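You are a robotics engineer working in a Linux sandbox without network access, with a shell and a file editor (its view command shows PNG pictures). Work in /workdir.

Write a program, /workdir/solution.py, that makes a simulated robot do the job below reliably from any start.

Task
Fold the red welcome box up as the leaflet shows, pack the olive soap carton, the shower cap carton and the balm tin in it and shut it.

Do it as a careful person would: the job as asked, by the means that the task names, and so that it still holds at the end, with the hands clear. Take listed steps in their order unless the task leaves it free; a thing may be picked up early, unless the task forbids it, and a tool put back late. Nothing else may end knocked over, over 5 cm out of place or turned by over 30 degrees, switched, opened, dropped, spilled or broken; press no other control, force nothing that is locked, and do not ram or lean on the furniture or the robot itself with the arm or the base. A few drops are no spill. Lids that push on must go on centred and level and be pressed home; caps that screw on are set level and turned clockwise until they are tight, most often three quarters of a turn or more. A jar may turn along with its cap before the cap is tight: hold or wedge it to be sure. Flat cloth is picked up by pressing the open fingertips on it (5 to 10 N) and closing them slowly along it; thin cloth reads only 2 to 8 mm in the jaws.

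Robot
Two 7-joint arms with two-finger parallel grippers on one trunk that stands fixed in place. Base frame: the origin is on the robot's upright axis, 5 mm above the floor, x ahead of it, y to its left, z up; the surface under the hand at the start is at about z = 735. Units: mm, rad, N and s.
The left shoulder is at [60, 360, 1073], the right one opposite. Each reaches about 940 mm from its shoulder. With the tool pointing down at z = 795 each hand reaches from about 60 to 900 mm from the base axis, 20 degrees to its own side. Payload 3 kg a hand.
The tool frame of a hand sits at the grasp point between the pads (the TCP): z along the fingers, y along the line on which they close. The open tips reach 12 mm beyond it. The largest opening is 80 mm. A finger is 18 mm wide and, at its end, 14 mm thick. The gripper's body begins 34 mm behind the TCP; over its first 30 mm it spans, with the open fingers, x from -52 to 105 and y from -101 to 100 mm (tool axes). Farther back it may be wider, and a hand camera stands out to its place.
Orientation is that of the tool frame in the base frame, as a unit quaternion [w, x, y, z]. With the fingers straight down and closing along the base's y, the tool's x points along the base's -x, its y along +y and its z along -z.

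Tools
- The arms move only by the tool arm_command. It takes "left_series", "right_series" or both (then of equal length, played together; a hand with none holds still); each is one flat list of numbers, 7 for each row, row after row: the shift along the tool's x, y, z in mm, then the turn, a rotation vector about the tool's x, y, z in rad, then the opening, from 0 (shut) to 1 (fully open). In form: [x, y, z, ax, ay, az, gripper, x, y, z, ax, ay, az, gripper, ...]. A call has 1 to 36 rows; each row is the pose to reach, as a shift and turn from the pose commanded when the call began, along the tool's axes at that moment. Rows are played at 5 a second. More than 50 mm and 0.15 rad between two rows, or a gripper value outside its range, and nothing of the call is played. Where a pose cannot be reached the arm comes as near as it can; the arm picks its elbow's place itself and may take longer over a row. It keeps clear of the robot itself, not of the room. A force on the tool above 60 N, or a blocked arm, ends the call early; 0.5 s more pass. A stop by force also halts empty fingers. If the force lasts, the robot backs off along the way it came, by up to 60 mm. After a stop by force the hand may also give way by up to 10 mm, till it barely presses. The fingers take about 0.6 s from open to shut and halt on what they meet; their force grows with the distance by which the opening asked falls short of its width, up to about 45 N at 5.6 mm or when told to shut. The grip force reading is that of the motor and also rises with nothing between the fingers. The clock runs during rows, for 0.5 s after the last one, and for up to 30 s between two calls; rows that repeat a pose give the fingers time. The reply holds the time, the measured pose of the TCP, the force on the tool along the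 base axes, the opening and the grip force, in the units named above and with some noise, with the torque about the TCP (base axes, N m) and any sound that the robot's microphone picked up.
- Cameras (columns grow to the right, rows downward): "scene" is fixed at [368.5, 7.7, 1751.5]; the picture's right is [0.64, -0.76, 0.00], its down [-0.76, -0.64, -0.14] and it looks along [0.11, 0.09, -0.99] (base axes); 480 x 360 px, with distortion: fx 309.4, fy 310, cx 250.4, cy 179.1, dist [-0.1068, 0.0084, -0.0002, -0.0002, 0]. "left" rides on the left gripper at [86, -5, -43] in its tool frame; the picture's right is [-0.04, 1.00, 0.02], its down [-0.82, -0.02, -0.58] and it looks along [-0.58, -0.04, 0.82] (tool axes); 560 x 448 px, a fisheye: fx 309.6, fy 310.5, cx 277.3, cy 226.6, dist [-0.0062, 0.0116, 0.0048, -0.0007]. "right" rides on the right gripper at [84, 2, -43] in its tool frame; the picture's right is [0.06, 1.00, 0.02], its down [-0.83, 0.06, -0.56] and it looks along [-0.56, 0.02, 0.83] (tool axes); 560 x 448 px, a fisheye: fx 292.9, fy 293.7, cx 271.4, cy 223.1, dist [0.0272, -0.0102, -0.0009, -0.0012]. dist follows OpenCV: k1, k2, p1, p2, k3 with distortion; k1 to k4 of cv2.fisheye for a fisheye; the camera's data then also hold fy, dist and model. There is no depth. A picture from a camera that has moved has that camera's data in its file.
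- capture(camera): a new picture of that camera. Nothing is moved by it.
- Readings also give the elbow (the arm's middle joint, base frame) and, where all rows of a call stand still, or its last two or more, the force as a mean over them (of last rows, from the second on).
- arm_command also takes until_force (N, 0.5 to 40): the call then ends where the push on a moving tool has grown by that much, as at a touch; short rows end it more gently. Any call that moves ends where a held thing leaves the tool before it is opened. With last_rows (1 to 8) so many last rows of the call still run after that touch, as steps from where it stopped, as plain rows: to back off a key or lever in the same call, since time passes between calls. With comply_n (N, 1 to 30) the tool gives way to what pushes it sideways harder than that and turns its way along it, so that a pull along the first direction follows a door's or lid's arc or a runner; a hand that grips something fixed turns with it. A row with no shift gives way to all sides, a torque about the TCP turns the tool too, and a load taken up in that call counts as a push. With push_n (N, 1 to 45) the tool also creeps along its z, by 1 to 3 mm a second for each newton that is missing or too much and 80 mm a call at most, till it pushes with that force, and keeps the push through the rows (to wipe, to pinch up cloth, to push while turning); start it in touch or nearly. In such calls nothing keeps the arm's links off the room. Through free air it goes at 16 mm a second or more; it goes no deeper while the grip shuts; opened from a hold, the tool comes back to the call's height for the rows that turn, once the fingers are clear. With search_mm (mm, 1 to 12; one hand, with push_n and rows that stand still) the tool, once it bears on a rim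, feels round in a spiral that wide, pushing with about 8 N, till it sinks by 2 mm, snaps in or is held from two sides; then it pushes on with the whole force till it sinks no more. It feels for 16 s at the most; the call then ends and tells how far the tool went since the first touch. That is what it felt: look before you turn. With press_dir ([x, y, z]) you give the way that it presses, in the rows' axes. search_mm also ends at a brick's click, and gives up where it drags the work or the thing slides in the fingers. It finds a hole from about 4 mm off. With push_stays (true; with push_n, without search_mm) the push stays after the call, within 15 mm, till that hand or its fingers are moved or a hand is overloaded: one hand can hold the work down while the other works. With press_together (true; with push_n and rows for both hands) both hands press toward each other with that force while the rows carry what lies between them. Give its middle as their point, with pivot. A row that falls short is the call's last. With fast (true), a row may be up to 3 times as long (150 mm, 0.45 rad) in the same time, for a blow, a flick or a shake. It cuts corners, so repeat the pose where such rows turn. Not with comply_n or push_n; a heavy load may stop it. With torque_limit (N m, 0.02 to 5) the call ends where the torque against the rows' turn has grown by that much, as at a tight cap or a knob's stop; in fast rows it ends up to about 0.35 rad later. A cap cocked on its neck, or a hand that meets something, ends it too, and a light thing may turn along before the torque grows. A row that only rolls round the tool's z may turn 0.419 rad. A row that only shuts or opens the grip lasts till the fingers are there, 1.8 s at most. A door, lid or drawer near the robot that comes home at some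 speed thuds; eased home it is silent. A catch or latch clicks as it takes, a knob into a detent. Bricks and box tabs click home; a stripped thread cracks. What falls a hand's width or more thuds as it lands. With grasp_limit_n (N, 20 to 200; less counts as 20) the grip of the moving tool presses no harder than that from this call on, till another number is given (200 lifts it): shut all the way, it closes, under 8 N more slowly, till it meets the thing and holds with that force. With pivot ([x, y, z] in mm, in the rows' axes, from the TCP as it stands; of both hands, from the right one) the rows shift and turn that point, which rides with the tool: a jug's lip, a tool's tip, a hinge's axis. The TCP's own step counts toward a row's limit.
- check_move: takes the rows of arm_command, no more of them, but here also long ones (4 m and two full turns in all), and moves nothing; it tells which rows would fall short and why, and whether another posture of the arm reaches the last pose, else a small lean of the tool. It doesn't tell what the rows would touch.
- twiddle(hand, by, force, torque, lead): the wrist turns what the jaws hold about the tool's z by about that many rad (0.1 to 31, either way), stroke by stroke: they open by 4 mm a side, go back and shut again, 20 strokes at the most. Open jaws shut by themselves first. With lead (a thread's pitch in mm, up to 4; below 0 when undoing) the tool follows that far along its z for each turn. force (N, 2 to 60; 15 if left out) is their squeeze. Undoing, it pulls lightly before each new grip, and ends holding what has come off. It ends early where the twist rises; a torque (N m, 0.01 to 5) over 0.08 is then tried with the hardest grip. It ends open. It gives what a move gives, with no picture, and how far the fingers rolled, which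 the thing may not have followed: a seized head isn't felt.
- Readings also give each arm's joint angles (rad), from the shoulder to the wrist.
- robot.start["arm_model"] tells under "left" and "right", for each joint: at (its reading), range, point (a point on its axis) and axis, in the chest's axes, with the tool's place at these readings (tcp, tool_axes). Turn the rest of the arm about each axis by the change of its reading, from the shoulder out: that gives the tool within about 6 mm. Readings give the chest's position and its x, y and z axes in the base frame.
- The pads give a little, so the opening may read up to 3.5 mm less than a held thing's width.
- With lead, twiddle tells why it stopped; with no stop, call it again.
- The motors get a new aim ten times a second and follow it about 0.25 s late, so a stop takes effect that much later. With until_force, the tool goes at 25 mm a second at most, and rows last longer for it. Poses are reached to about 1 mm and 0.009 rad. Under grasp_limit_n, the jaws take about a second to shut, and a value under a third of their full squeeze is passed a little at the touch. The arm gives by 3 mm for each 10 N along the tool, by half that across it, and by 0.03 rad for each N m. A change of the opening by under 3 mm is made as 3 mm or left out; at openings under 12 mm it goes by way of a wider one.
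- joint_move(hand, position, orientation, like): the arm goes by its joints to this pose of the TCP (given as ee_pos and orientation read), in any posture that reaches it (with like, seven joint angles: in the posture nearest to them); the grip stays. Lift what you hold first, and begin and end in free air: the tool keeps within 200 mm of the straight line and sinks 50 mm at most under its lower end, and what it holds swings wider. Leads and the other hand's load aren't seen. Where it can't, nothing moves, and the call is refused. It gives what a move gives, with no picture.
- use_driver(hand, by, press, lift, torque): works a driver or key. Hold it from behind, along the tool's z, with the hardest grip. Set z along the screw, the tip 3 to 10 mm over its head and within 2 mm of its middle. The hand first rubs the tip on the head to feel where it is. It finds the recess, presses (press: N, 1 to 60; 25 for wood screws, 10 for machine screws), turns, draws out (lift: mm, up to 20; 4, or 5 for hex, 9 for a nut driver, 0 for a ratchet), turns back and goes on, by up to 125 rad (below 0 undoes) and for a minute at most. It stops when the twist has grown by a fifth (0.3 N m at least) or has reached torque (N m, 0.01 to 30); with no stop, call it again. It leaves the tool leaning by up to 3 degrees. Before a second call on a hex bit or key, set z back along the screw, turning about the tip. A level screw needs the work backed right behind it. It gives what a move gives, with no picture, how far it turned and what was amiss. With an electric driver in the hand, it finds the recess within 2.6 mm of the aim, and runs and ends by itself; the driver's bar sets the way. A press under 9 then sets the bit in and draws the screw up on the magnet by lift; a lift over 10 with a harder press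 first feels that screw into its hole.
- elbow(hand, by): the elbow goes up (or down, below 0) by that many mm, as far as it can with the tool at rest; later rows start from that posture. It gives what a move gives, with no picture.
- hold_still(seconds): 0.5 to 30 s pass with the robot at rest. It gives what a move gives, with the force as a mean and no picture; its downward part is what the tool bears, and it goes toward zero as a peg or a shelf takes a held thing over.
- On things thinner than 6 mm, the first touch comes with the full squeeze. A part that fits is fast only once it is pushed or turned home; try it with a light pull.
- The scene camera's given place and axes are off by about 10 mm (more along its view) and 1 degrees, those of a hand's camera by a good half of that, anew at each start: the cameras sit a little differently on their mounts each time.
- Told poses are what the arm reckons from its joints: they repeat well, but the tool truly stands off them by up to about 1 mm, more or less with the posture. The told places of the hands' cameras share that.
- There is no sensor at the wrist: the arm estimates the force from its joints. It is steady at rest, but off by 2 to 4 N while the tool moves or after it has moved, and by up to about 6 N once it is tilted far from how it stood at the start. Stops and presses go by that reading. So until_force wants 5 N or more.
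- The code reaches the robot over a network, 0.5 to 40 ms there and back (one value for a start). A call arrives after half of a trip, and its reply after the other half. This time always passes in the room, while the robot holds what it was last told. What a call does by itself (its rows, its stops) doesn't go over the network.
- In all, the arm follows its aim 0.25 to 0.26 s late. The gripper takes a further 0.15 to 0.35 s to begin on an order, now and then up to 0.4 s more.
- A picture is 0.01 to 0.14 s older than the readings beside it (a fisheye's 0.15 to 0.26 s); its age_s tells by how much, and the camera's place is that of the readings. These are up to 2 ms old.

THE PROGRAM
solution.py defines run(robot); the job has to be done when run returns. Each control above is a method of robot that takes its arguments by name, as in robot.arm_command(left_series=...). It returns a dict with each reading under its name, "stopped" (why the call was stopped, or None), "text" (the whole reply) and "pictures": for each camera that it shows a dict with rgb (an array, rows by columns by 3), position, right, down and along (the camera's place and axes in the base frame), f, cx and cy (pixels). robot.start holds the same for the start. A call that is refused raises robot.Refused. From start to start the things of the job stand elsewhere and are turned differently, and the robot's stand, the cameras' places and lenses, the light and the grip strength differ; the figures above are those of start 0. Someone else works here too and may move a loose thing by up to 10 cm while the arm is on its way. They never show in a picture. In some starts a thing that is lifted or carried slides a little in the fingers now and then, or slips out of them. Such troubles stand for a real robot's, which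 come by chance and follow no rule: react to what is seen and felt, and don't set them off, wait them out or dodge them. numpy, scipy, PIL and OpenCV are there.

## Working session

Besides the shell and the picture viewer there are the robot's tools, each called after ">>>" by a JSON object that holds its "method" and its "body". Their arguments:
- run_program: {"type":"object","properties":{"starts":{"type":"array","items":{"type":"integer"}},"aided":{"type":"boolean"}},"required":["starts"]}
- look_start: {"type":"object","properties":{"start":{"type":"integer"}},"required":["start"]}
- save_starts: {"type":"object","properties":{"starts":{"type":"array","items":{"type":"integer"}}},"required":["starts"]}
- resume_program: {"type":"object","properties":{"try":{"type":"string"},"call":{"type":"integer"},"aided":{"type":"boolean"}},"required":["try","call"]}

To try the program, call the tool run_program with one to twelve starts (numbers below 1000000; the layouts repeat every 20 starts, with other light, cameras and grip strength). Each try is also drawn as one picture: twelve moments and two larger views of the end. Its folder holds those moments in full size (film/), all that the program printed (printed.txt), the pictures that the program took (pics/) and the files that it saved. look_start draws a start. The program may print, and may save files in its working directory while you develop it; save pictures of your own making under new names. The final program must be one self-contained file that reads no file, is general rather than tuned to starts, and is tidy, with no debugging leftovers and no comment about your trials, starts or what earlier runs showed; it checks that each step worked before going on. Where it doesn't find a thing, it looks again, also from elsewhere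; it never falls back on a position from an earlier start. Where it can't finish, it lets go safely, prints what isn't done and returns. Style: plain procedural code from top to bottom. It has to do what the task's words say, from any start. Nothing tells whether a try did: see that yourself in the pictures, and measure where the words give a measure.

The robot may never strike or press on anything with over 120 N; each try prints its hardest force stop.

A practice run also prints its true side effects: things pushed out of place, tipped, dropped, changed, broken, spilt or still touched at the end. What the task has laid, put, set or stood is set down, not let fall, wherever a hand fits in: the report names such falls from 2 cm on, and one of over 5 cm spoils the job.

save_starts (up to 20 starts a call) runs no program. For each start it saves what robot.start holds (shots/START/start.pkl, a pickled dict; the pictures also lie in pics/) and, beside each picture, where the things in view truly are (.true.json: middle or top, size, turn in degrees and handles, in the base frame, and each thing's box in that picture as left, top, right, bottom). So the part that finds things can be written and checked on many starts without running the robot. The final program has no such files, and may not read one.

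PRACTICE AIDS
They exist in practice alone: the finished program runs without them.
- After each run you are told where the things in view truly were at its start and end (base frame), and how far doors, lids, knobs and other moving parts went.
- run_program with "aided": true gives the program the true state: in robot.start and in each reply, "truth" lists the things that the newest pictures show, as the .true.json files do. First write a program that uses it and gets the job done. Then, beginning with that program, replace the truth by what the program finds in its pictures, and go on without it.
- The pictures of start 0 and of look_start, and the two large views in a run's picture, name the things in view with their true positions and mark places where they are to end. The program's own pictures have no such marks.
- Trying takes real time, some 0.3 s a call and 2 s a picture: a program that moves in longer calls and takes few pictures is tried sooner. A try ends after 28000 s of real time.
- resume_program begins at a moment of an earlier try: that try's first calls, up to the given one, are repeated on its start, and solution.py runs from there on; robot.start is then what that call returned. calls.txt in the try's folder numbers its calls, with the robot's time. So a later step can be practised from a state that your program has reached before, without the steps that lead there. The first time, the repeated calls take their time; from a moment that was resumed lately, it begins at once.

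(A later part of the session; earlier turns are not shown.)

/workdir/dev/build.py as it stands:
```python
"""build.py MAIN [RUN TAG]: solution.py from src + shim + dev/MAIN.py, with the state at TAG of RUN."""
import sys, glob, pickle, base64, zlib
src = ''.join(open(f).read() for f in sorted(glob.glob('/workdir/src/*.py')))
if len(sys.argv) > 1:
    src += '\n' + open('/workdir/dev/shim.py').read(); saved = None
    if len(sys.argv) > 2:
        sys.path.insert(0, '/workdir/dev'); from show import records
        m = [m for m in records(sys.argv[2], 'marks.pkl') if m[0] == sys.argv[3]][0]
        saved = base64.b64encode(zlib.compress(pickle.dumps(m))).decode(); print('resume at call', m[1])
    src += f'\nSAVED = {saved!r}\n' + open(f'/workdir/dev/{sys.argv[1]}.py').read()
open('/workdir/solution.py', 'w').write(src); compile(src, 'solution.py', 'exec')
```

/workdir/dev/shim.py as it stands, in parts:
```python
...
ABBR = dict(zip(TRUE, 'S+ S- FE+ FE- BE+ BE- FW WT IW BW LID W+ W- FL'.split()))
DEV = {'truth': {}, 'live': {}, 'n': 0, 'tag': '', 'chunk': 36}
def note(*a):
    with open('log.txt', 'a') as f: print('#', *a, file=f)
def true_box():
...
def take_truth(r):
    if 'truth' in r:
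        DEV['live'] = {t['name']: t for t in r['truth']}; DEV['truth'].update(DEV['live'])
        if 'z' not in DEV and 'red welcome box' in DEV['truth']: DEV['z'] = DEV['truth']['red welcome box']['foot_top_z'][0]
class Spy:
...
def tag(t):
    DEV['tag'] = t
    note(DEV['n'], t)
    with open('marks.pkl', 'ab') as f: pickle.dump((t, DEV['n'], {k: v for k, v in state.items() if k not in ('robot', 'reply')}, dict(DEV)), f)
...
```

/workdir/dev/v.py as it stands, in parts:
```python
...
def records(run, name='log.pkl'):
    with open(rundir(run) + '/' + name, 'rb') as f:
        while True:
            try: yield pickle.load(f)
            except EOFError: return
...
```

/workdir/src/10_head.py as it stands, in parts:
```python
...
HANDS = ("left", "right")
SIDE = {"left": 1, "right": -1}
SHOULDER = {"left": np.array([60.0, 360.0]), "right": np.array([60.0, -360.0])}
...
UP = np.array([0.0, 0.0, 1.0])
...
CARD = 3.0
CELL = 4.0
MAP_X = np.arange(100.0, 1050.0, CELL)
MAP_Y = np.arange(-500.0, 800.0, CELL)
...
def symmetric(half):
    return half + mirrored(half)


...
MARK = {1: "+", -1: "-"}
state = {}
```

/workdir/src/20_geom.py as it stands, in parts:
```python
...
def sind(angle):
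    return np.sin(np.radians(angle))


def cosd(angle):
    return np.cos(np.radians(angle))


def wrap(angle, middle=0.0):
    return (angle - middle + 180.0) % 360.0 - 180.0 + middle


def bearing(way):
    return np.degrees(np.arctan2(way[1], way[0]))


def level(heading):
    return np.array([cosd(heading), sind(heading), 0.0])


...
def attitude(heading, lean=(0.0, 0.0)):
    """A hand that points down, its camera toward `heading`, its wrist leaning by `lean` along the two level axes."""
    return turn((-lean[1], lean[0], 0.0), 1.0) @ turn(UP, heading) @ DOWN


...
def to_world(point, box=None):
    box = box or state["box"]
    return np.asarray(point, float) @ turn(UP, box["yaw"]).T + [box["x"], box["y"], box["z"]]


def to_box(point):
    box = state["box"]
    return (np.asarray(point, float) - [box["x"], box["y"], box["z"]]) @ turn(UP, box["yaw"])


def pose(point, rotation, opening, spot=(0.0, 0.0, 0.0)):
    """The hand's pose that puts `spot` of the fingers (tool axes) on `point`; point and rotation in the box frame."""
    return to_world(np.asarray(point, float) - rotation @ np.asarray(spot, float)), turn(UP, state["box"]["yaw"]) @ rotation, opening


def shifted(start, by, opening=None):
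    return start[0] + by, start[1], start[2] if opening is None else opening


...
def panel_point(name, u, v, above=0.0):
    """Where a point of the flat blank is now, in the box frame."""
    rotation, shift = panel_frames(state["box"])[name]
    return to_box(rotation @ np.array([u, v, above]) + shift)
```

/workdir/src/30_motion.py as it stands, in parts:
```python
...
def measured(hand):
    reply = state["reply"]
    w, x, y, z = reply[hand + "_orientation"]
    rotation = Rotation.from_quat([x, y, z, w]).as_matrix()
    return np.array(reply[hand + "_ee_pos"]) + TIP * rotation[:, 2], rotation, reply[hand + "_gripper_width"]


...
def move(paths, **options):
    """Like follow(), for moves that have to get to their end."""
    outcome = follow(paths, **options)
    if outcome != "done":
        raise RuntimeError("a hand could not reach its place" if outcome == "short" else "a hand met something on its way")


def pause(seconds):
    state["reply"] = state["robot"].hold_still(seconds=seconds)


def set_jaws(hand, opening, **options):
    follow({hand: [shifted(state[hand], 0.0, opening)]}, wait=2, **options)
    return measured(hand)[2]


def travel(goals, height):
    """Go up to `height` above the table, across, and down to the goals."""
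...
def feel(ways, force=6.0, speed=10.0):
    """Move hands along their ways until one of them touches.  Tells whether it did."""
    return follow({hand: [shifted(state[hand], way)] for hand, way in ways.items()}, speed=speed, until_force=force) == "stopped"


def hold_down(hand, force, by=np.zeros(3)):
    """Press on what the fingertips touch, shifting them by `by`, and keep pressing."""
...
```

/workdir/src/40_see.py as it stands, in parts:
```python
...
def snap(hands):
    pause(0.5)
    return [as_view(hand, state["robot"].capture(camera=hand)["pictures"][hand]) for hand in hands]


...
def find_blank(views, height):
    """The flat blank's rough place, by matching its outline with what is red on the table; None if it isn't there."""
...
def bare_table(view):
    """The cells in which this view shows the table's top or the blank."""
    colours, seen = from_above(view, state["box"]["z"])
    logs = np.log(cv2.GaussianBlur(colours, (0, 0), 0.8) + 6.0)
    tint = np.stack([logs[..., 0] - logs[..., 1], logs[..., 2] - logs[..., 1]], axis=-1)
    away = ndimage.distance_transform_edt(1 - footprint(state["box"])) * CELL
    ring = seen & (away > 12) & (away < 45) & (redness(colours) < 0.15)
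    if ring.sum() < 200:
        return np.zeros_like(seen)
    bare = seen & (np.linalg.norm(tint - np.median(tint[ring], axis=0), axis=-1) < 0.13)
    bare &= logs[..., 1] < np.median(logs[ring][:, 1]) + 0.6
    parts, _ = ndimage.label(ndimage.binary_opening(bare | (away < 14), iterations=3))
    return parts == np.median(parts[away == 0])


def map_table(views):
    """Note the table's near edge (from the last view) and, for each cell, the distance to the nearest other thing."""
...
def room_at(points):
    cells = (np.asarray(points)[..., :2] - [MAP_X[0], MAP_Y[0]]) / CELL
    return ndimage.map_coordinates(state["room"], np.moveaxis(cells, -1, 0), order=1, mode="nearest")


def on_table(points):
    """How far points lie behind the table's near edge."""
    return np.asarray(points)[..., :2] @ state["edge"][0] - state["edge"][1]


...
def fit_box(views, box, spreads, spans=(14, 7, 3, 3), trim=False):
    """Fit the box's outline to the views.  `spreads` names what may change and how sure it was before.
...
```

View /workdir/tmp/a.png

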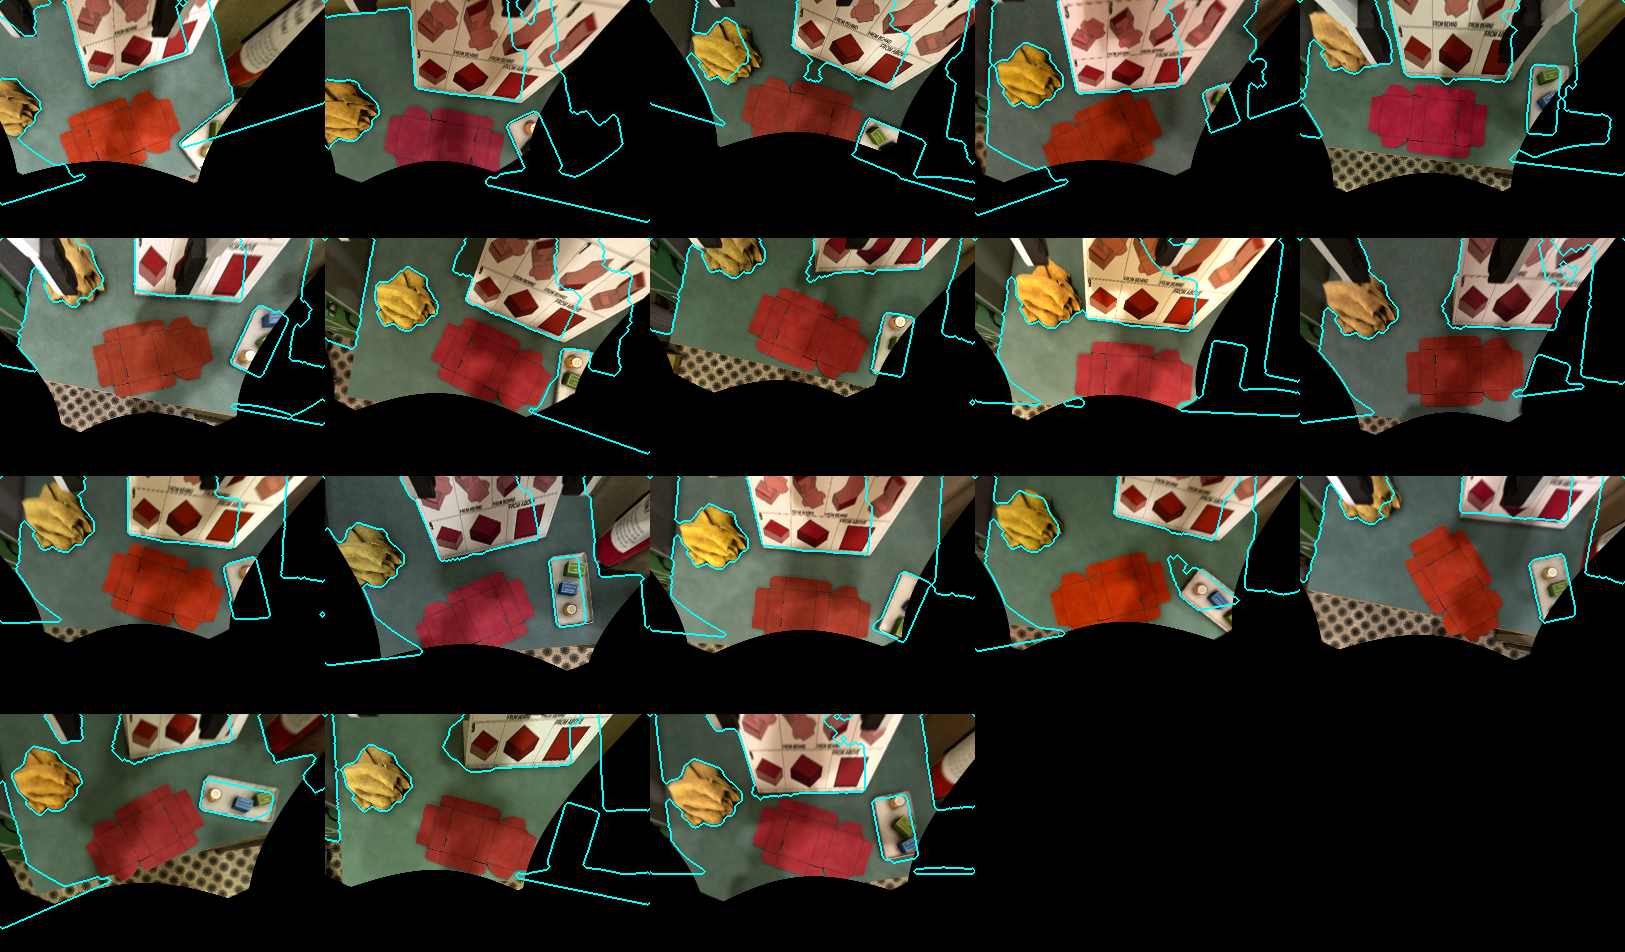

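```bash
cd /workdir && python3 - <<'EOF'
s=open('src/40_see.py').read()
s=s.replace('''    bare = seen & (np.linalg.norm(tint - np.median(tint[ring], axis=0), axis=-1) < 0.13)
    bare &= logs[..., 1] < np.median(logs[ring][:, 1]) + 0.6
''','''    lighter = logs[..., 0] - np.median(logs[ring][:, 0])
    bare = seen & (np.linalg.norm(tint - np.median(tint[ring], axis=0), axis=-1) < np.interp(lighter, [-0.3, 0.2, 0.7, 0.8], [0.3, 0.15, 0.12, 0.0]))
''')
open('src/40_see.py','w').write(s)
s=open('src/10_head.py').read()
s=s.replace('CELL = 4.0\n','WORK_YAW = 55.0\nCELL = 4.0\n')
open('src/10_head.py','w').write(s)
EOF
cat > src/50_place.py <<'EOF'
# ---------------------------------------------------------------- finding the blank and turning it to the hands

def within_reach(hand, point, reach=740.0):
    way = np.append(point[:2] - SHOULDER[hand], 0.0)
    return point + way * (np.clip(np.linalg.norm(way), 300.0, reach) / np.linalg.norm(way) - 1)


def survey():
    """Find the blank, fit the cameras' mounts to it and map the table.  Gives the views that were used."""
    table = 735.0
    for x, y in ((460, 240), (560, 330), (420, 60)):
        move({"left": [(np.array([x, y, table + 340]), attitude(180, (20, 0)), 80)],
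              "right": [(np.array([400, -200, table + 320]), attitude(200), 80)]})
        views = snap(HANDS)
        box = find_blank(views, table)
        if box:
            break
    else:
        raise RuntimeError("the flat box was not found")
    middle = to_world((0, 40, 290), box)
    for left, right, lean in ((120, 290, 0), (60, 200, 0), (90, 245, 30)):
        move({"left": [(within_reach("left", middle + (150 - 4 * lean) * level(left)), attitude(left, -lean * level(left)), 80)],
              "right": [(within_reach("right", middle + (190 + 6 * lean) * level(right)), attitude(right), 80)]})
        views += snap(HANDS[::-1])
    state["box"], share = fit_box(views, box, {"x": 30, "y": 30, "z": 15, "yaw": 8}, (20, 10, 5, 3, 3), trim=True)
    note('survey', share, state["box"], state["trims"])
    map_table(views)
    return views


def crowding(box, needs):
    """How far each (u, v, room, depth) of `needs` falls short of its room from other things and its depth on the table."""
    needs = np.asarray(needs, float)
    points = to_world(needs[:, :3] * [1, 1, 0], box)
    return np.maximum(0.0, np.concatenate([needs[:, 2] - room_at(points), needs[:, 3] - on_table(points)]))


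def outline_needs(room):
    corners = [(86, -176), (134, -123), (138, -60), (138, 0), (138, 60), (134, 121), (126, 175), (126, 220), (66, 286)]
    return [(u, v, room, -999) for u, v in symmetric(corners) + [(0, -176), (0, 286)]] + [(0, 55, -999, 55)]


def best_place(needs, yaw=WORK_YAW):
    """The box's place that meets the needs and lies best between the two arms."""
    box = state["box"]

    def cost(place):
        trial = dict(box, x=place[0], y=place[1], yaw=yaw)
        return np.sum(crowding(trial, needs) ** 2) + 2 * np.hypot(place[0] - 540, place[1] - 60)

    x, y = min(((x, y) for x in np.arange(380, 850, 10.0) for y in np.arange(-50, 450, 10.0)), key=cost)
    return dict(box, x=x, y=y, yaw=wrap(yaw, box["yaw"]))


def sliding_way(goal):
    """Places of the blank from where it lies to the goal, clear of the other things."""
    box = state["box"]
    count = int(abs(goal["yaw"] - box["yaw"]) / 8 + np.hypot(goal["x"] - box["x"], goal["y"] - box["y"]) / 40) + 4
    straight = np.linspace([box["x"], box["y"], box["yaw"]], [goal["x"], goal["y"], goal["yaw"]], count)

    def places(bends):
        return [dict(box, x=x, y=y, yaw=yaw) for x, y, yaw in straight + np.pad(bends.reshape(-1, 2), ((1, 1), (0, 1)))]

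    def costs(bends):
        steps = np.diff(np.pad(bends.reshape(-1, 2), ((1, 1), (0, 0))), axis=0)
        return np.concatenate([0.5 * steps.ravel()] + [crowding(place, outline_needs(30)) for place in places(bends)[1:-1]])

    return places(least_squares(costs, np.ones(2 * count - 4), x_scale=10.0, diff_step=0.01, max_nfev=30).x)


def slide_blank(way):
    """Press a fingertip of each hand on the flat blank and slide it along the way."""
    across = level(100 - (way[-1]["yaw"] - way[0]["yaw"]) / 2 - state["box"]["yaw"])
    grips = {}
    for hand in HANDS:
        lean = 8 * level(100) if hand == "left" else 16 * level(240)
        rotation = attitude(100 if hand == "left" else 240, lean)
        grips[hand] = (to_world(SIDE[hand] * 105 * across + UP * (CARD + 14)), rotation, 0)
    travel(grips, 150)
    for hand in HANDS:
        if not feel({hand: -30 * UP}):
            raise RuntimeError("the blank was not felt")
    spots = {hand: to_box(state[hand][0]) - 3.0 * UP for hand in HANDS}
    note('touch', spots)
    move({hand: [shifted(state[hand], -3.0 * UP)] for hand in HANDS}, speed=8)
    move({hand: [(to_world(spots[hand], place), grips[hand][1], 0) for place in way[1:]] for hand in HANDS}, speed=50)
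    state["box"] = way[-1]
    move({hand: [shifted(state[hand], 60 * UP)] for hand in HANDS})


def look(spreads, v=20.0):
    """Look at the box from both its sides and fit what `spreads` names."""
    travel({hand: pose((SIDE[hand] * 150, v, 170), attitude(100 - 90 * SIDE[hand]), 80) for hand in HANDS}, 150)
    box, share = fit_box(snap(HANDS), state["box"], dict({"x": 20, "y": 20, "yaw": 8}, **spreads))
    state["box"] = box
    return share


EOF
cat > src/60_fold.py <<'EOF'
# ---------------------------------------------------------------- folding

def leading_corner(rotation, way, opening=0.0):
    """The corner of the fingertips (tool axes) that lies farthest along `way`."""
    corners = [np.array([x, y * (opening / 2 + 13), 0.0]) for x in (-8.5, 8.5) for y in (-1, 1)]
    return max(corners, key=lambda corner: rotation @ corner @ way)


def folding_pose(crease, outward, heading, angle, radius, lean=0.0):
    """Shut fingers with a corner on the outer face of a panel that stands at `angle` about a crease on the table."""
    rotation = attitude(heading, lean * outward)
    along, normal = cosd(angle) * outward + sind(angle) * UP, sind(angle) * outward - cosd(angle) * UP
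    spot = leading_corner(rotation, -normal if angle > 90 else -outward)
    return pose(crease + UP * CARD / 2 + radius * along + normal * CARD / 2, rotation, 0, spot)


def fold_pair(half, width, v, final, dwell):
    """Fold two opposite flaps at once: a finger's corner bites into each one's edge and carries it over."""
    outward = {hand: SIDE[hand] * level(0) for hand in HANDS}

    def at(hand, angle, radius):
        lean = np.interp(angle, [40, 110], [0, 14])
        return folding_pose(half * outward[hand] + [0, v, 0], outward[hand], bearing(outward[hand]) + 35, angle, radius, lean)

    travel({hand: shifted(at(hand, 0, width + 9), 8 * UP) for hand in HANDS}, 80)
    for hand in HANDS:
        if not feel({hand: -16 * UP}, speed=6):
            raise RuntimeError("the table was not felt")
    heights = {hand: (state[hand][0][2] - state["box"]["z"]) * UP for hand in HANDS}

    def arc(angles, radii):
        return {hand: [shifted(at(hand, angle, radius), heights[hand]) for angle, radius in zip(angles, radii)] for hand in HANDS}

    move(arc([0], [width - 5]), speed=12)
    angles = np.append(np.arange(5, final, 5), final)
    radii = np.interp(angles, [50, 100], [width - 5, 31])
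    move(arc(angles[:6], radii), speed=12)
    move(arc(angles[6:], radii[6:]), speed=25)
    pause(dwell)
    move(arc(np.linspace(final, 60, 8), [33] * 8), speed=50)
    move({hand: [shifted(state[hand], 70 * UP)] for hand in HANDS})


EOF
cat >> dev/shim.py <<'EOF'
def begin(robot):
    import zlib, base64
    state.update(robot=Spy(robot), reply=robot.start, trims={h: np.zeros(6) for h in HANDS})
    if SAVED:
        m = pickle.loads(zlib.decompress(base64.b64decode(SAVED))); state.update(m[2]); DEV.update(m[3]); take_truth(robot.start); DEV['chunk'] = 36
    else:
        state.update({h: measured(h) for h in HANDS})
def compare():
    if 'red welcome box' not in DEV['truth']: return
    t = true_box(); b = state['box']
    print('cmp', DEV['tag'], ' '.join(f"{ABBR.get(k, k)}={t[k]:.0f}{wrap(b[k] - t[k]):+.1f}" for k in t if abs(t[k]) > 1 or abs(b[k] - t[k]) > 1))
EOF
cat > dev/m1.py <<'EOF'
def run(robot):
    begin(robot)
    tag('survey'); views = survey(); first = state['box']; compare()
    goal = best_place(outline_needs(30) + [(-25, -195, 25, 0), (50, -280, 0, -999), (220, -90, 0, -999), (-155, 0, 20, 20)])
    print(goal['x'], goal['y'], state['edge'])
    for k in range(4):
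        tag('slide%d' % k)
        way = sliding_way(goal)
        total = abs(way[-1]['yaw'] - way[0]['yaw'])
        DEV['chunk'] = 6
        slide_blank(way[:len(way) // 2 + 1] if total > 75 else way)
        DEV['chunk'] = 36
        print(look({})); compare()
        b = state['box']
        if abs(b['yaw'] - goal['yaw']) < 6 and np.hypot(b['x'] - goal['x'], b['y'] - goal['y']) < 15: break
    tag('sides'); DEV['chunk'] = 6
    fold_pair(86.5, 51.2, 0, 138, 10); DEV['chunk'] = 36
    state['box'].update({'side+': 78, 'side-': 78})
    print(look({'side+': 10, 'side-': 10})); compare()
    tag('ears')
EOF
python3 dev/build.py m1
```

```text
(no output)
```

>>> {"method": "run_program", "body": {"starts": [18], "aided": true}}

```text
start 18: the program ran to its end; ended at 114 s after 78 calls; force stops 0; side effects: none; picture: runs/020_start18/film.png
truly, at the start (base frame, mm): red welcome box middle [567.0, 247.0, 741.0], turned 164.0 degrees; olive soap carton middle [529.0, -200.0, 753.0], turned 131.0 degrees; red welcome box inside top [567.0, 245.0, 742.0], turned 164.0 degrees; shower cap carton middle [634.0, -197.0, 752.0], turned -31.0 degrees; balm tin middle [459.0, -164.0, 751.0], turned 43.0 degrees; red welcome box front wall middle [593.0, 336.0, 741.0], turned to -0.0 degrees (shut 90.0, open 0.0); red welcome box wall top middle [601.0, 363.0, 741.0], turned to -0.0 degrees (shut 90.0, open 0.0); red welcome box right side middle [460.0, 278.0, 741.0], turned to -0.0 degrees (shut 90.0, open 0.0); red welcome box right front ear middle [485.0, 367.0, 741.0], turned to -0.0 degrees (shut 90.0, open 0.0); red welcome box inner wall middle [609.0, 391.0, 741.0], turned to -0.0 degrees (shut 90.0, open 0.0); toiletries tray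 middle [549.0, -189.0, 745.0], turned 72.0 degrees; red welcome box back wall middle [542.0, 158.0, 741.0], turned to -0.0 degrees (shut 90.0, open 0.0); fire extinguisher middle [804.0, -422.0, 908.0], turned -177.0 degrees; red welcome box right back ear middle [434.0, 190.0, 741.0], turned to 0.0 degrees (shut 90.0, open 0.0); red welcome box left side middle [675.0, 216.0, 741.0], turned to -0.0 degrees (shut 90.0, open 0.0); red welcome box left front ear middle [701.0, 305.0, 741.0], turned to -0.0 degrees (shut 90.0, open 0.0)
truly, at the end (base frame, mm): red welcome box middle [545.0, 84.0, 741.0], turned 58.0 degrees; olive soap carton middle [529.0, -200.0, 753.0], turned 131.0 degrees; red welcome box inside top [544.0, 85.0, 742.0], turned 58.0 degrees; shower cap carton middle [634.0, -197.0, 752.0], turned -31.0 degrees; balm tin middle [459.0, -164.0, 751.0], turned 43.0 degrees; red welcome box right side middle [605.0, 179.0, 741.0], turned to 1.0 degrees (shut 90.0, open 0.0); red welcome box left side middle [486.0, -11.0, 741.0], turned to 0.0 degrees (shut 90.0, open 0.0); red welcome box right back ear middle [527.0, 228.0, 741.0], turned to 0.1 degrees (shut 90.0, open 0.0); red welcome box left back ear middle [408.0, 38.0, 741.0], turned to 0.5 degrees (shut 90.0, open 0.0); red welcome box right front ear middle [683.0, 130.0, 742.0], turned to 1.3 degrees (shut 90.0, open 0.0); red welcome box left front ear middle [564.0, -60.0, 741.0], turned to 0.1 degrees (shut 90.0, open 0.0); red welcome box back wall middle [467.0, 133.0, 741.0], turned to 0.0 degrees (shut 90.0, open 0.0); red welcome box front wall middle [623.0, 35.0, 741.0], turned to 0.3 degrees (shut 90.0, open 0.0); red welcome box right lid wing middle [445.0, 266.0, 741.0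], turned to 0.2 degrees (shut 90.0, open 0.0); red welcome box left lid wing middle [337.0, 96.0, 741.0], turned to 0.0 degrees (shut 90.0, open 0.0); toiletries tray middle [549.0, -189.0, 745.0], turned 72.0 degrees
truly, parts that move: red welcome box front wall turns from 90 (shut) to 0 (open) degrees: -0 at the start, -0 to 0.3 on the way, 0.3 at the end; red welcome box wall top turns from 90 (shut) to 0 (open) degrees: -0 at the start, -0 to 0.4 on the way, 0.4 at the end; red welcome box right side turns from 90 (shut) to 0 (open) degrees: -0 at the start, -0 to 1 on the way, 1 at the end; red welcome box right front ear turns from 90 (shut) to 0 (open) degrees: -0 at the start, -0 to 1.3 on the way, 1.3 at the end; red welcome box inner wall turns from 90 (shut) to 0 (open) degrees: -0 at the start, -0 to 0.3 on the way, 0.3 at the end; red welcome box back wall turns from 90 (shut) to 0 (open) degrees: -0 at the start, -0.6 to -0 on the way, 0 at the end; red welcome box right back ear turns from 90 (shut) to 0 (open) degrees: 0 at the start, 0 to 0.1 on the way, 0.1 at the end; red welcome box left side turns from 90 (shut) to 0 (open) degrees: -0 at the start, -0 to -0 on the way, 0 at the end
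cmp survey x=567+0.8 y=247+1.0 z=739-0.7 yaw=164+0.1
540.0 70.0 (array([0.99904822, 0.04361939]), np.float64(387.97966507268353))
0.9168490153172867
cmp slide0 x=556+1.2 y=153+0.5 z=739-0.7 yaw=118-0.2
0.9366812227074236
cmp slide1 x=543+1.4 y=69-0.6 z=739-0.7 yaw=65+0.0
0.94
cmp slide2 x=540+1.2 y=69-0.1 z=739-0.7 yaw=56+0.1
0.5403587443946188
cmp sides x=545+1.7 y=84-1.2 z=739-0.7 yaw=58+0.0 S+=1+119.2 S-=0+79.7 FE+=1-1.3
```

```bash
cd /workdir; cat runs/020*/log.txt | cut -c1-60,300-900; python3 dev/show.py 020 slide0,sides
```

```text
# 0 survey
# survey 0.9707218576476527 {'side+': 0.0, 'side-': 0.0, 'frp.float64(247.9706731357649), 'z': np.float64(738.3079411852863), 'yaw': np.float64(164.01978198521596), 'tipped': 0.0} {'left': array([-0.53846166, -4.07985599,  5.41514612, -0.28361465,  0.07037571,
        0.29296594]), 'right': array([ 2.71810701, -1.905930
        0.36260616])}
# 16 slide0
# touch {'left': array([ 85.70703768, -60.88149853,   2.4038
# 31 slide1
# touch {'left': array([101.39434472,  23.86346075,   2.5056
# 47 slide2
# touch {'left': array([80.1178468 , 67.22746419,  2.5058419
# 58 sides
# 78 ears
== slide0
17 t19 L(42.3,-25.5,218.2)F(-1,0,1)w0.0 R(-17.8,233.1,217.9)F(1,-1,1)w0.0 box(0,1,0,0)
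18 t22 L(85.3,-60.3,116.8)F(-0,0,0) R(-84.6,60.8,116.9)F(-0,1,1)
19 t23 L(85.3,-60.8,17.4)F(0,-0,0) R(-84.4,60.5,17.3)F(-0,-1,-0)
20 t25 L(85.7,-60.9,5.4)F(1,-1,2) STOP 
21 t28 R(-84.3,60.6,6.7)F(-0,-1,1) STOP 
22 t28 L(85.5,-61.0,5.3)F(2,0,9) R(-84.5,60.4,6.8)F(-0,0,6)
23 t30 L(62.8,-56.3,5.2)F(1,1,6) R(-68.1,105.2,6.5)F(0,-3,4) box(-5,25,-12,0)
24 t32 L(35.7,-45.5,5.3)F(1,0,6) R(-47.4,146.0,6.7)F(-1,-3,5) box(-9,51,-25,0)
25 t34 L(4.7,-28.2,5.3)F(2,-3,9) R(-23.8,178.9,6.7)F(-1,-1,4) box(-13,77,-37,0)
26 t35 L(-15.9,-12.0,5.3)F(3,0,8) R(-7.5,196.8,6.9)F(-2,-3,5) box(-15,94,-46,0)
27 t36 L(85.5,-61.2,61.9)F(-1,-2,0) R(-84.9,60.9,64.0)F(1,-1,1) box(-2,-2,11,0)
28 t39 L(150.2,19.8,170.3)F(1,1,-1)w80.0 R(-150.6,21.1,169.3)F(-1,1,1)w79.8
29 t40
== sides
59 t79 L(161.4,-5.9,44.8)F(1,2,2)w0.0 R(-161.3,6.0,43.8)F(-1,-0,2)w0.0 box(-1,1,0,0)
60 t80 L(161.3,-6.3,7.8)F(-1,-0,0) R(-161.2,5.4,7.9)F(-1,0,-1)
61 t82 L(161.6,-5.8,1.5)F(1,-1,1) STOP 
62 t84 R(-161.9,6.1,1.4)F(0,1,1) STOP 
63 t86 L(151.4,-5.2,1.6)F(5,1,-1) R(-151.7,6.1,1.4)F(-8,0,3) box(-1,2,0,0)
64 t87 L(151.6,-5.2,1.8)F(9,-0,0) R(-150.8,5.5,1.4)F(-13,-1,6) box(0,2,0,0)
65 t88 L(151.6,-5.3,13.5)F(12,-1,1) R(-150.2,5.8,10.5)F(-12,1,-1) box(0,2,0,4)
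66 t90 L(150.9,-5.6,25.5)F(18,-1,1) R(-149.5,5.9,21.5)F(-19,0,0) box(0,1,0,8)
67 t92 L(123.7,-6.2,39.0)F(0,1,1) R(-123.1,6.4,38.3)F(0,-0,1) box(15,5,1,0) S+1 FE+1
68 t94 L(102.0,-5.6,34.6)F(1,-0,1) R(-101.7,5.7,34.3)F(-1,1,1)
69 t96 L(86.3,-5.9,27.5)F(0,0,1) R(-86.3,6.0,27.0)F(-1,1,1)
70 t97 L(78.1,-6.1,21.3)F(1,0,2) R(-78.4,5.9,21.1)F(-0,0,2)
71 t108
72 t110 L(106.3,-6.2,33.5)F(-1,-0,1) R(-106.7,5.8,32.8)F(-0,-0,0)
73 t110 L(118.8,-6.3,29.4)F(1,2,2) R(-118.4,6.0,30.4)F(1,-0,-0)
74 t111 L(118.9,-5.6,99.0)F(1,-1,1) R(-118.9,5.4,99.6)F(-0,-0,-0)
75 t113 L(150.2,19.6,170.5)F(-0,1,1)w80.0 R(-149.9,19.7,169.7)F(1,-2,-0)w80.0
76 t114
```

```bash
cd /workdir && cat > src/60_fold.py <<'EOF'
# ---------------------------------------------------------------- folding

def leading_corner(rotation, way, opening=0.0):
    """The outer corner of the fingertips (tool axes) that lies farthest along `way`."""
    corners = [np.array([x, y * (opening / 2 + 13), 0.0]) for x in (-8.5, 8.5) for y in (-1, 1)]
    return max(corners, key=lambda corner: rotation @ corner @ way)


def facing_in(hand, lean=0.0):
    """A hand at its own side of the box, its camera and its wrist's lean pointing away from the other hand."""
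    heading = 90 - 90 * SIDE[hand]
    return attitude(heading, lean * level(heading))


def press(hand, force, by=(0.0, 0.0, 0.0)):
    """Lower the fingertips onto the card under them and hold it down, drawing it by `by` (box frame)."""
    if not feel({hand: -20 * UP}):
        raise RuntimeError("the card was not under the holding hand")
    hold_down(hand, force, to_world(by) - to_world((0, 0, 0)))


def rise(hands, height=70.0):
    move({hand: [shifted(state[hand], height * UP)] for hand in hands})


def folding_pose(fold, angle, radius, lean=0.0):
    """A finger's corner on the outer face of a panel that stands at `angle` about a crease on the table."""
    outward = level(fold["outward"])
    rotation = attitude(fold["heading"], lean * outward)
    along, normal = cosd(angle) * outward + sind(angle) * UP, sind(angle) * outward - cosd(angle) * UP
    spot = leading_corner(rotation, -normal if angle > 90 else -outward, fold["opening"])
    return pose(fold["crease"] + UP * CARD / 2 + radius * along + normal * CARD / 2, rotation, fold["opening"], spot)


def bite_edge(hand, fold, holder, hold, by=(0.0, 0.0, 0.0)):
    """With the blank held down, press a finger's upright corner into a flat panel's edge and lift that off the table."""
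    travel({holder: shifted(hold, 8 * UP), hand: shifted(folding_pose(fold, 0, fold["width"] + 9), 7 * UP)}, 90)
    press(holder, 26, by)
    if feel({hand: -11 * UP}, speed=6):
        fold["crease"] = fold["crease"] + UP * to_box(state[hand][0])[2]
    move({hand: [folding_pose(fold, 0, fold["width"] - BITE - 1)]}, speed=12)
    outward = level(fold["outward"])
    fold["crease"] = fold["crease"] + outward * (outward @ (to_box(measured(hand)[0]) - to_box(folding_pose(fold, 0, fold["width"])[0])))
    move({hand: [folding_pose(fold, angle, fold["width"] - BITE) for angle in range(0, 31, 5)]}, speed=12)


def carry_over(hand, fold, final, dwell):
    """Carry a lifted panel on past upright to `final`, let the crease set, and let the panel come back."""
    angles = np.append(np.arange(36, final, 6), final)
    radii = np.interp(angles, [50, 100], [fold["width"] - BITE, 31])
    move({hand: [folding_pose(fold, angle, radius, np.interp(angle, [40, 110], [0, 12])) for angle, radius in zip(angles, radii)]}, speed=30)
    pause(dwell)
    move({hand: [folding_pose(fold, angle, 33, 12) for angle in np.linspace(final, 65, 7)]}, speed=60)


def fold_side(hand, holder):
    sign = SIDE[hand]
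    fold = {"crease": np.array([sign * 86.5, 0, 0]), "width": 51.2, "outward": 90 - 90 * sign, "heading": 125 - 90 * sign, "opening": 0}
    bite_edge(hand, fold, holder, pose((-sign * 56, 0, CARD + 2), facing_in(holder, 10), 60))
    carry_over(hand, fold, 138, 10)
    rise([hand])
    rise([holder])
    state["box"]["side" + MARK[sign]] = 78.0


def on_side_wall(hand, v, opening):
    """The pose for pressing on the top edge of this hand's side wall, and the shift that draws that wall upright."""
    top = panel_point("side" + MARK[SIDE[hand]], SIDE[hand] * 137.7, v)
    return pose(top, facing_in(hand, 15), opening), (SIDE[hand] * 88 - top[0], 0, 0)


def fold_ear(hand, end, final):
    """Sweep the ear at the front (end -1) or back (end 1) of this hand's side wall round to `final`."""
    sign = SIDE[hand]
    crease = panel_point("side" + MARK[sign], sign * 106, end * 63.1)
    path = []
    for angle in np.linspace(-12, final, 16):
        along, normal = np.array([-sign * sind(angle), end * cosd(angle), 0]), np.array([sign * cosd(angle), end * sind(angle), 0])
        finger = [sign * np.interp(angle, [70, 110], [8.5, -8.5]), end * np.interp(angle, [0, 40], [5, 19]), 0]
        path.append(pose(crease + 38 * along + normal * CARD / 2 + finger, facing_in(hand, 6), 0))
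    travel({hand: path[0]}, 75)
    move({hand: path}, speed=60)
    pause(3)
    move({hand: path[:6:-2]}, speed=100)
    rise([hand], 55)
    state["box"][("front ear" if end < 0 else "back ear") + MARK[sign]] = 85.0


def fold_ears(hand, holder):
    hold, _ = on_side_wall(holder, 0, 70)
    travel({holder: shifted(hold, 8 * UP), hand: pose((SIDE[hand] * 110, -100, 80), facing_in(hand, 6), 0)}, 80)
    press(holder, 14)
    for end in (-1, 1):
        fold_ear(hand, end, 160)
    rise([holder], 30)


def rolling_pose(fold, wall, roll, radius, heading, lean, opening=None):
    """The inner finger on the inner wall's outer face, with the front wall at `wall` and the rest bent over by `roll`.

    Without an opening given, the outer finger lies against the upright front wall.
    """
    def way(angle):
        return np.array([0, -cosd(angle), sind(angle)])

    knuckle = np.array([fold["crease"][0], -66.6, CARD / 2]) + 51 * way(wall) + 6.8 * way(wall + roll / 2)
    normal = way(wall + roll - 90)
    rotation = attitude(heading, lean * level(-90))
    corner = knuckle + radius * way(wall + roll) + normal * CARD / 2
    inner = corner - 13 * rotation[:, 1]
    if wall + roll > 120:
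        inner += normal * max(0.0, (corner - inner) @ normal)
    if opening is None:
        opening = (inner[1] + 68.6) / cosd(lean)
    return pose(inner + [0, fold["crease"][1] + 121, fold["crease"][2]], rotation, opening, (8.5, opening / 2, 0))


def fold_front():
    fold = {"crease": np.array([0.0, -121, 0]), "width": 53.0, "outward": -90, "heading": 145, "opening": 70}
    hold, upright = on_side_wall("left", 32, 28)
    bite_edge("right", fold, "left", hold, upright)
    angles = np.arange(35, 86, 5)
    move({"right": [folding_pose(fold, angle, np.interp(angle, [50, 85], [53 - BITE, 42])) for angle in angles]}, speed=25)
    curl = [(20, 66, 145, 0), (40, 68, 150, 0), (50, 72, 160, 5), (60, 78, 170, 10), (70, 86, 180, 16), (80, 96, 180, 22)]
    move({"right": [rolling_pose(fold, wall, roll, 39, heading, lean, 70) for wall, roll, heading, lean in curl]}, speed=30, spin=20)
    tag('roll')
    move({"right": [rolling_pose(fold, 80 + k, 96 + k / 2, 39 + k / 2, 180, 22, 70 - 3 * k) for k in range(1, 10)]}, speed=6)
    rolls = np.arange(100, 181, 5)
    move({"right": [rolling_pose(fold, 90, roll, np.interp(roll, [100, 180], [44, 33]), 180, np.interp(roll, [100, 150], [22, 0])) for roll in rolls]}, speed=10, spin=10)
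    set_jaws("right", 0)
    set_jaws("right", 40)
    rise(["right"])
    rise(["left"])
    state["box"].update({"front wall": 90.0, "wall top": 90.0, "inner wall": 90.0, "side+": 90.0, "side-": 90.0, "front ear+": 90.0, "front ear-": 90.0})


EOF
sed -i 's/^WORK_YAW/BITE = 4.5\nWORK_YAW/' src/10_head.py
cat > dev/m2.py <<'EOF'
def run(robot):
    begin(robot)
    tag('sides'); DEV['chunk'] = 8
    fold_side('left', 'right')
    fold_side('right', 'left'); DEV['chunk'] = 36
    print(look({'side+': 10, 'side-': 10})); compare()
    tag('ears'); DEV['chunk'] = 9
    fold_ears('left', 'right')
    fold_ears('right', 'left'); DEV['chunk'] = 36
    print(look({'side+': 10, 'side-': 10})); compare()
    tag('front'); DEV['chunk'] = 6
    fold_front(); DEV['chunk'] = 36
    print(look({'side+': 10, 'side-': 10})); compare()
    tag('back')
EOF
python3 dev/build.py m2 020 sides
```

```text
resume at call 58
```

>>> {"method": "resume_program", "body": {"try": "020_start18", "call": 58, "aided": true}}

```text
start 18: the program crashed; ended at 115 s after 17 calls; force stops 1, the hardest at 200 N; side effects: the hand isn't clear of welcome box; picture: runs/021_start18/film.png
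truly, at the start (base frame, mm): red welcome box middle [567.0, 247.0, 741.0], turned 164.0 degrees; olive soap carton middle [529.0, -200.0, 753.0], turned 131.0 degrees; red welcome box inside top [567.0, 245.0, 742.0], turned 164.0 degrees; shower cap carton middle [634.0, -197.0, 752.0], turned -31.0 degrees; balm tin middle [459.0, -164.0, 751.0], turned 43.0 degrees; red welcome box front wall middle [593.0, 336.0, 741.0], turned to -0.0 degrees (shut 90.0, open 0.0); red welcome box wall top middle [601.0, 363.0, 741.0], turned to -0.0 degrees (shut 90.0, open 0.0); red welcome box right side middle [460.0, 278.0, 741.0], turned to -0.0 degrees (shut 90.0, open 0.0); red welcome box right front ear middle [485.0, 367.0, 741.0], turned to -0.0 degrees (shut 90.0, open 0.0); red welcome box inner wall middle [609.0, 391.0, 741.0], turned to -0.0 degrees (shut 90.0, open 0.0); toiletries tray middle [549.0, -189.0, 745.0], turned 72.0 degrees; red welcome box back wall middle [542.0, 158.0, 741.0], turned to -0.0 degrees (shut 90.0, open 0.0); fire extinguisher middle [804.0, -422.0, 908.0], turned -177.0 degrees; red welcome box right back ear middle [434.0, 190.0, 741.0], turned to 0.0 degrees (shut 90.0, open 0.0); red welcome box left side middle [675.0, 216.0, 741.0], turned to -0.0 degrees (shut 90.0, open 0.0); red welcome box left front ear middle [701.0, 305.0, 741.0], turned to -0.0 degrees (shut 90.0, open 0.0)
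truly, at the end (base frame, mm): red welcome box middle [540.0, 69.0, 741.0], turned 56.0 degrees; olive soap carton middle [529.0, -200.0, 753.0], turned 131.0 degrees; red welcome box inside top [538.0, 70.0, 742.0], turned 56.0 degrees; shower cap carton middle [634.0, -197.0, 752.0], turned -31.0 degrees; balm tin middle [459.0, -164.0, 751.0], turned 43.0 degrees; red welcome box right side middle [590.0, 145.0, 766.0], turned to 79.8 degrees (shut 90.0, open 0.0); red welcome box left side middle [477.0, -24.0, 741.0], turned to 0.0 degrees (shut 90.0, open 0.0); red welcome box right front ear middle [667.0, 94.0, 766.0], turned to -1.2 degrees (shut 90.0, open 0.0); red welcome box right back ear middle [514.0, 196.0, 766.0], turned to -1.1 degrees (shut 90.0, open 0.0); red welcome box left back ear middle [401.0, 27.0, 741.0], turned to 0.0 degrees (shut 90.0, open 0.0); red welcome box front wall middle [616.0, 18.0, 741.0], turned to 0.0 degrees (shut 90.0, open 0.0); red welcome box left front ear middle [554.0, -75.0, 741.0], turned to 0.0 degrees (shut 90.0, open 0.0); red welcome box back wall middle [463.0, 121.0, 741.0], turned to 0.0 degrees (shut 90.0, open 0.0); red welcome box wall top middle [640.0, 2.0, 741.0], turned to 0.0 degrees (shut 90.0, open 0.0); red welcome box inner wall middle [664.0, -14.0, 741.0], turned to 0.0 degrees (shut 90.0, open 0.0); toiletries tray middle [549.0, -189.0, 745.0], turned 72.0 degrees
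truly, parts that move: red welcome box front wall turns from 90 (shut) to 0 (open) degrees: -0 at the start, -0 to -0 on the way, 0 at the end; red welcome box wall top turns from 90 (shut) to 0 (open) degrees: -0 at the start, -0 to -0 on the way, 0 at the end; red welcome box right side turns from 90 (shut) to 0 (open) degrees: -0 at the start, -0 to 134.8 on the way, 79.8 at the end; red welcome box right front ear turns from 90 (shut) to 0 (open) degrees: -0 at the start, -1.2 to -0 on the way, -1.2 at the end; red welcome box inner wall turns from 90 (shut) to 0 (open) degrees: -0 at the start, -0 to -0 on the way, 0 at the end; red welcome box back wall turns from 90 (shut) to 0 (open) degrees: -0 at the start, -0 to -0 on the way, 0 at the end; red welcome box right back ear turns from 90 (shut) to 0 (open) degrees: 0 at the start, -1.1 to 0.1 on the way, -1.1 at the end; red welcome box left side turns from 90 (shut) to 0 (open) degrees: -0 at the start, -0 to -0 on the way, 0 at the end
Traceback (most recent call last):
  File "solution.py", line 766, in run
    fold_side('right', 'left'); DEV['chunk'] = 36
    ~~~~~~~~~^^^^^^^^^^^^^^^^^
  File "solution.py", line 612, in fold_side
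    bite_edge(hand, fold, holder, pose((-sign * 56, 0, CARD + 2), facing_in(holder, 10), 60))
    ~~~~~~~~~^^^^^^^^^^^^^^^^^^^^^^^^^^^^^^^^^^^^^^^^^^^^^^^^^^^^^^^^^^^^^^^^^^^^^^^^^^^^^^^^
  File "solution.py", line 590, in bite_edge
    travel({holder: shifted(hold, 8 * UP), hand: shifted(folding_pose(fold, 0, fold["width"] + 9), 7 * UP)}, 90)
    ~~~~~~^^^^^^^^^^^^^^^^^^^^^^^^^^^^^^^^^^^^^^^^^^^^^^^^^^^^^^^^^^^^^^^^^^^^^^^^^^^^^^^^^^^^^^^^^^^^^^^^^^^^^^
  File "solution.py", line 222, in travel
    move(paths)
    ~~~~^^^^^^^
  File "solution.py", line 204, in move
    raise RuntimeError("a hand could not reach its place" if outcome == "short" else "a hand met something on its way")
RuntimeError: a hand met something on its way
```

```bash
cd /workdir; python3 dev/show.py 021; ls runs/021*/film
```

```text
== sides
59 t79 L(161.6,-6.5,7.3)F(0,-1,0)w0.0 R(-55.5,-0.0,13.8)F(-0,1,1)w60.0 box(-1,1,0,0)
60 t81 R(-55.7,-0.4,5.7)F(-0,1,0) box(0,1,0,0) STOP 
61 t83 R(-54.6,-0.6,5.6)F(-3,2,24) box(1,1,0,0)
62 t84 R(-54.5,-0.6,5.6)F(-4,2,25)
63 t86 L(160.5,-5.1,1.5)F(-0,0,0) r(-54.5,-0.6,5.5)F(-4,2,26) STOP 
64 t88 L(152.6,-6.1,1.6)F(11,-0,1) r(-54.5,-0.6,5.5)F(-5,2,27)
65 t90 L(150.4,-5.7,14.8)F(7,-1,-1) r(-54.6,-0.6,5.5)F(-5,2,26) S+15
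66 t92 L(146.4,-5.9,24.9)F(8,1,1) r(-54.6,-0.6,5.5)F(-5,2,27) S+28
67 t94 L(111.5,-6.4,38.9)F(3,-1,3) r(-54.6,-0.7,5.5)F(-5,2,26) S+80
68 t96 L(84.5,-7.2,27.6)F(2,-1,5) r(-54.6,-0.7,5.5)F(-5,2,26) S+124
69 t97 L(79.5,-7.1,23.7)F(2,2,7) r(-54.6,-0.7,5.5)F(-4,2,26) S+135
70 t108 l(79.8,-7.5,23.6)F(2,1,7) r(-54.4,-0.8,5.5)F(-4,1,26) FE+-1 BE+-1
71 t110 L(115.9,-6.5,29.1)F(-0,0,2) r(-54.4,-0.8,5.5)F(-4,1,26) S+80
72 t110 L(116.3,-6.0,98.2)F(1,1,1) r(-54.2,-0.8,5.5)F(-4,1,26)
73 t112 R(-56.2,-0.8,62.5)F(-1,-0,-0) box(-1,1,0,0)
74 t114 L(56.5,-0.4,38.7)F(-1,1,3)w59.5 R(-162.9,6.5,22.4)F(-0,-1,2)w0.0
75 t115 L(55.8,-0.5,18.1)F(-0,3,0) R(-163.4,8.1,3.4)F(-1,-1,2)w1.9 STOP stopped in row 1 (right hand): the force on the tool passed 
00_0s.png
01_11s.png
02_19s.png
03_32s.png
04_44s.png
05_55s.png
06_61s.png
07_71s.png
08_83s.png
09_94s.png
10_108s.png
11_115s.png
```

View /workdir/runs/021_start18/film.png

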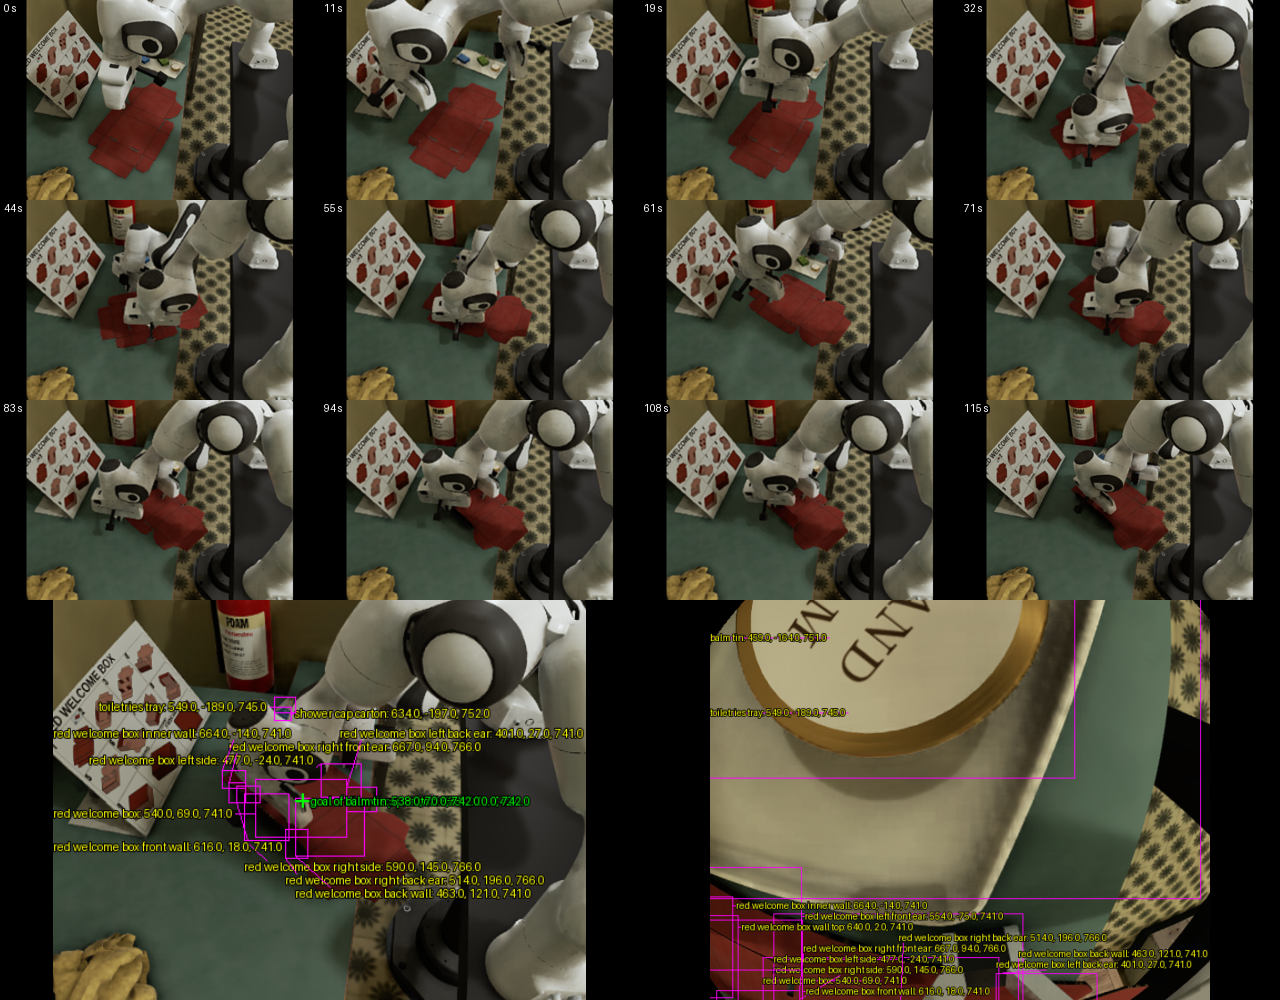

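```bash
cd /workdir; python3 - <<'EOF'
exec(open('dev/v.py').read())
for r in records('021'):
    if r['n'] in (60,61,75):
        print(r['n'], [l for l in r['text'].split('\n') if not l.startswith(('left','chest','right_j','right j','right_el'))], [k for k in r if not k.startswith(('left','right'))])
EOF
```

```text
60 ['t: 80.9', 'right_ee_pos: [509.4, 20.5, 755.8]', 'right_orientation: [0.077, -0.472, 0.877, 0.043]', 'right_contact_force: [-0.8, 0.4, 0.5]', 'right_wrist_torque: [-0.12, 0.06, 0.05]', 'right_gripper_width: 60.0', 'right_gripper_force: 0.0', "stopped in row 7 (right hand): the force on the tool changed by as much as was asked; the commanded pose now lies on the row's line, as far along as the tool got"] ['stopped', 'text', 't', 'chest position', 'chest axes', 'stopped in row 7 (right hand)', 'truth', 'call', 'n', 'tag', 'kw', 'box']
61 ['t: 82.6', 'right_ee_pos: [510.1, 21.3, 755.7]', 'right_orientation: [0.08, -0.471, 0.877, 0.043]', 'right_contact_force: [-3.6, -1.8, 24.1]', 'right_mean force: [-4.06, -2.21, 21.53]', 'right_still pressing with: 26', 'right_wrist_torque: [-0.29, 0.27, 0.02]', 'right_gripper_width: 60.0', 'right_gripper_force: 0.1'] ['stopped', 'text', 't', 'chest position', 'chest axes', 'truth', 'call', 'n', 'tag', 'kw', 'box']
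75 ['t: 115.2', 'right_ee_pos: [443.9, -62.6, 753.7]', 'right_orientation: [0.002, 0.716, -0.698, 0.001]', 'right_contact_force: [0.2, -1.1, 1.8]', 'right_wrist_torque: [0.15, -0.04, -0.06]', 'right_gripper_width: 1.9', 'right_gripper_force: 0.0', 'stops so far: 1, the hardest at 200 N', 'stopped in row 1 (right hand): the force on the tool passed its limit at 200 N (the readings are from after the stop); the commanded pose is now the measured one'] ['stopped', 'text', 't', 'chest position', 'chest axes', 'stops so far', 'stopped in row 1 (right hand)', 'truth', 'call', 'n', 'tag', 'kw', 'box']
```

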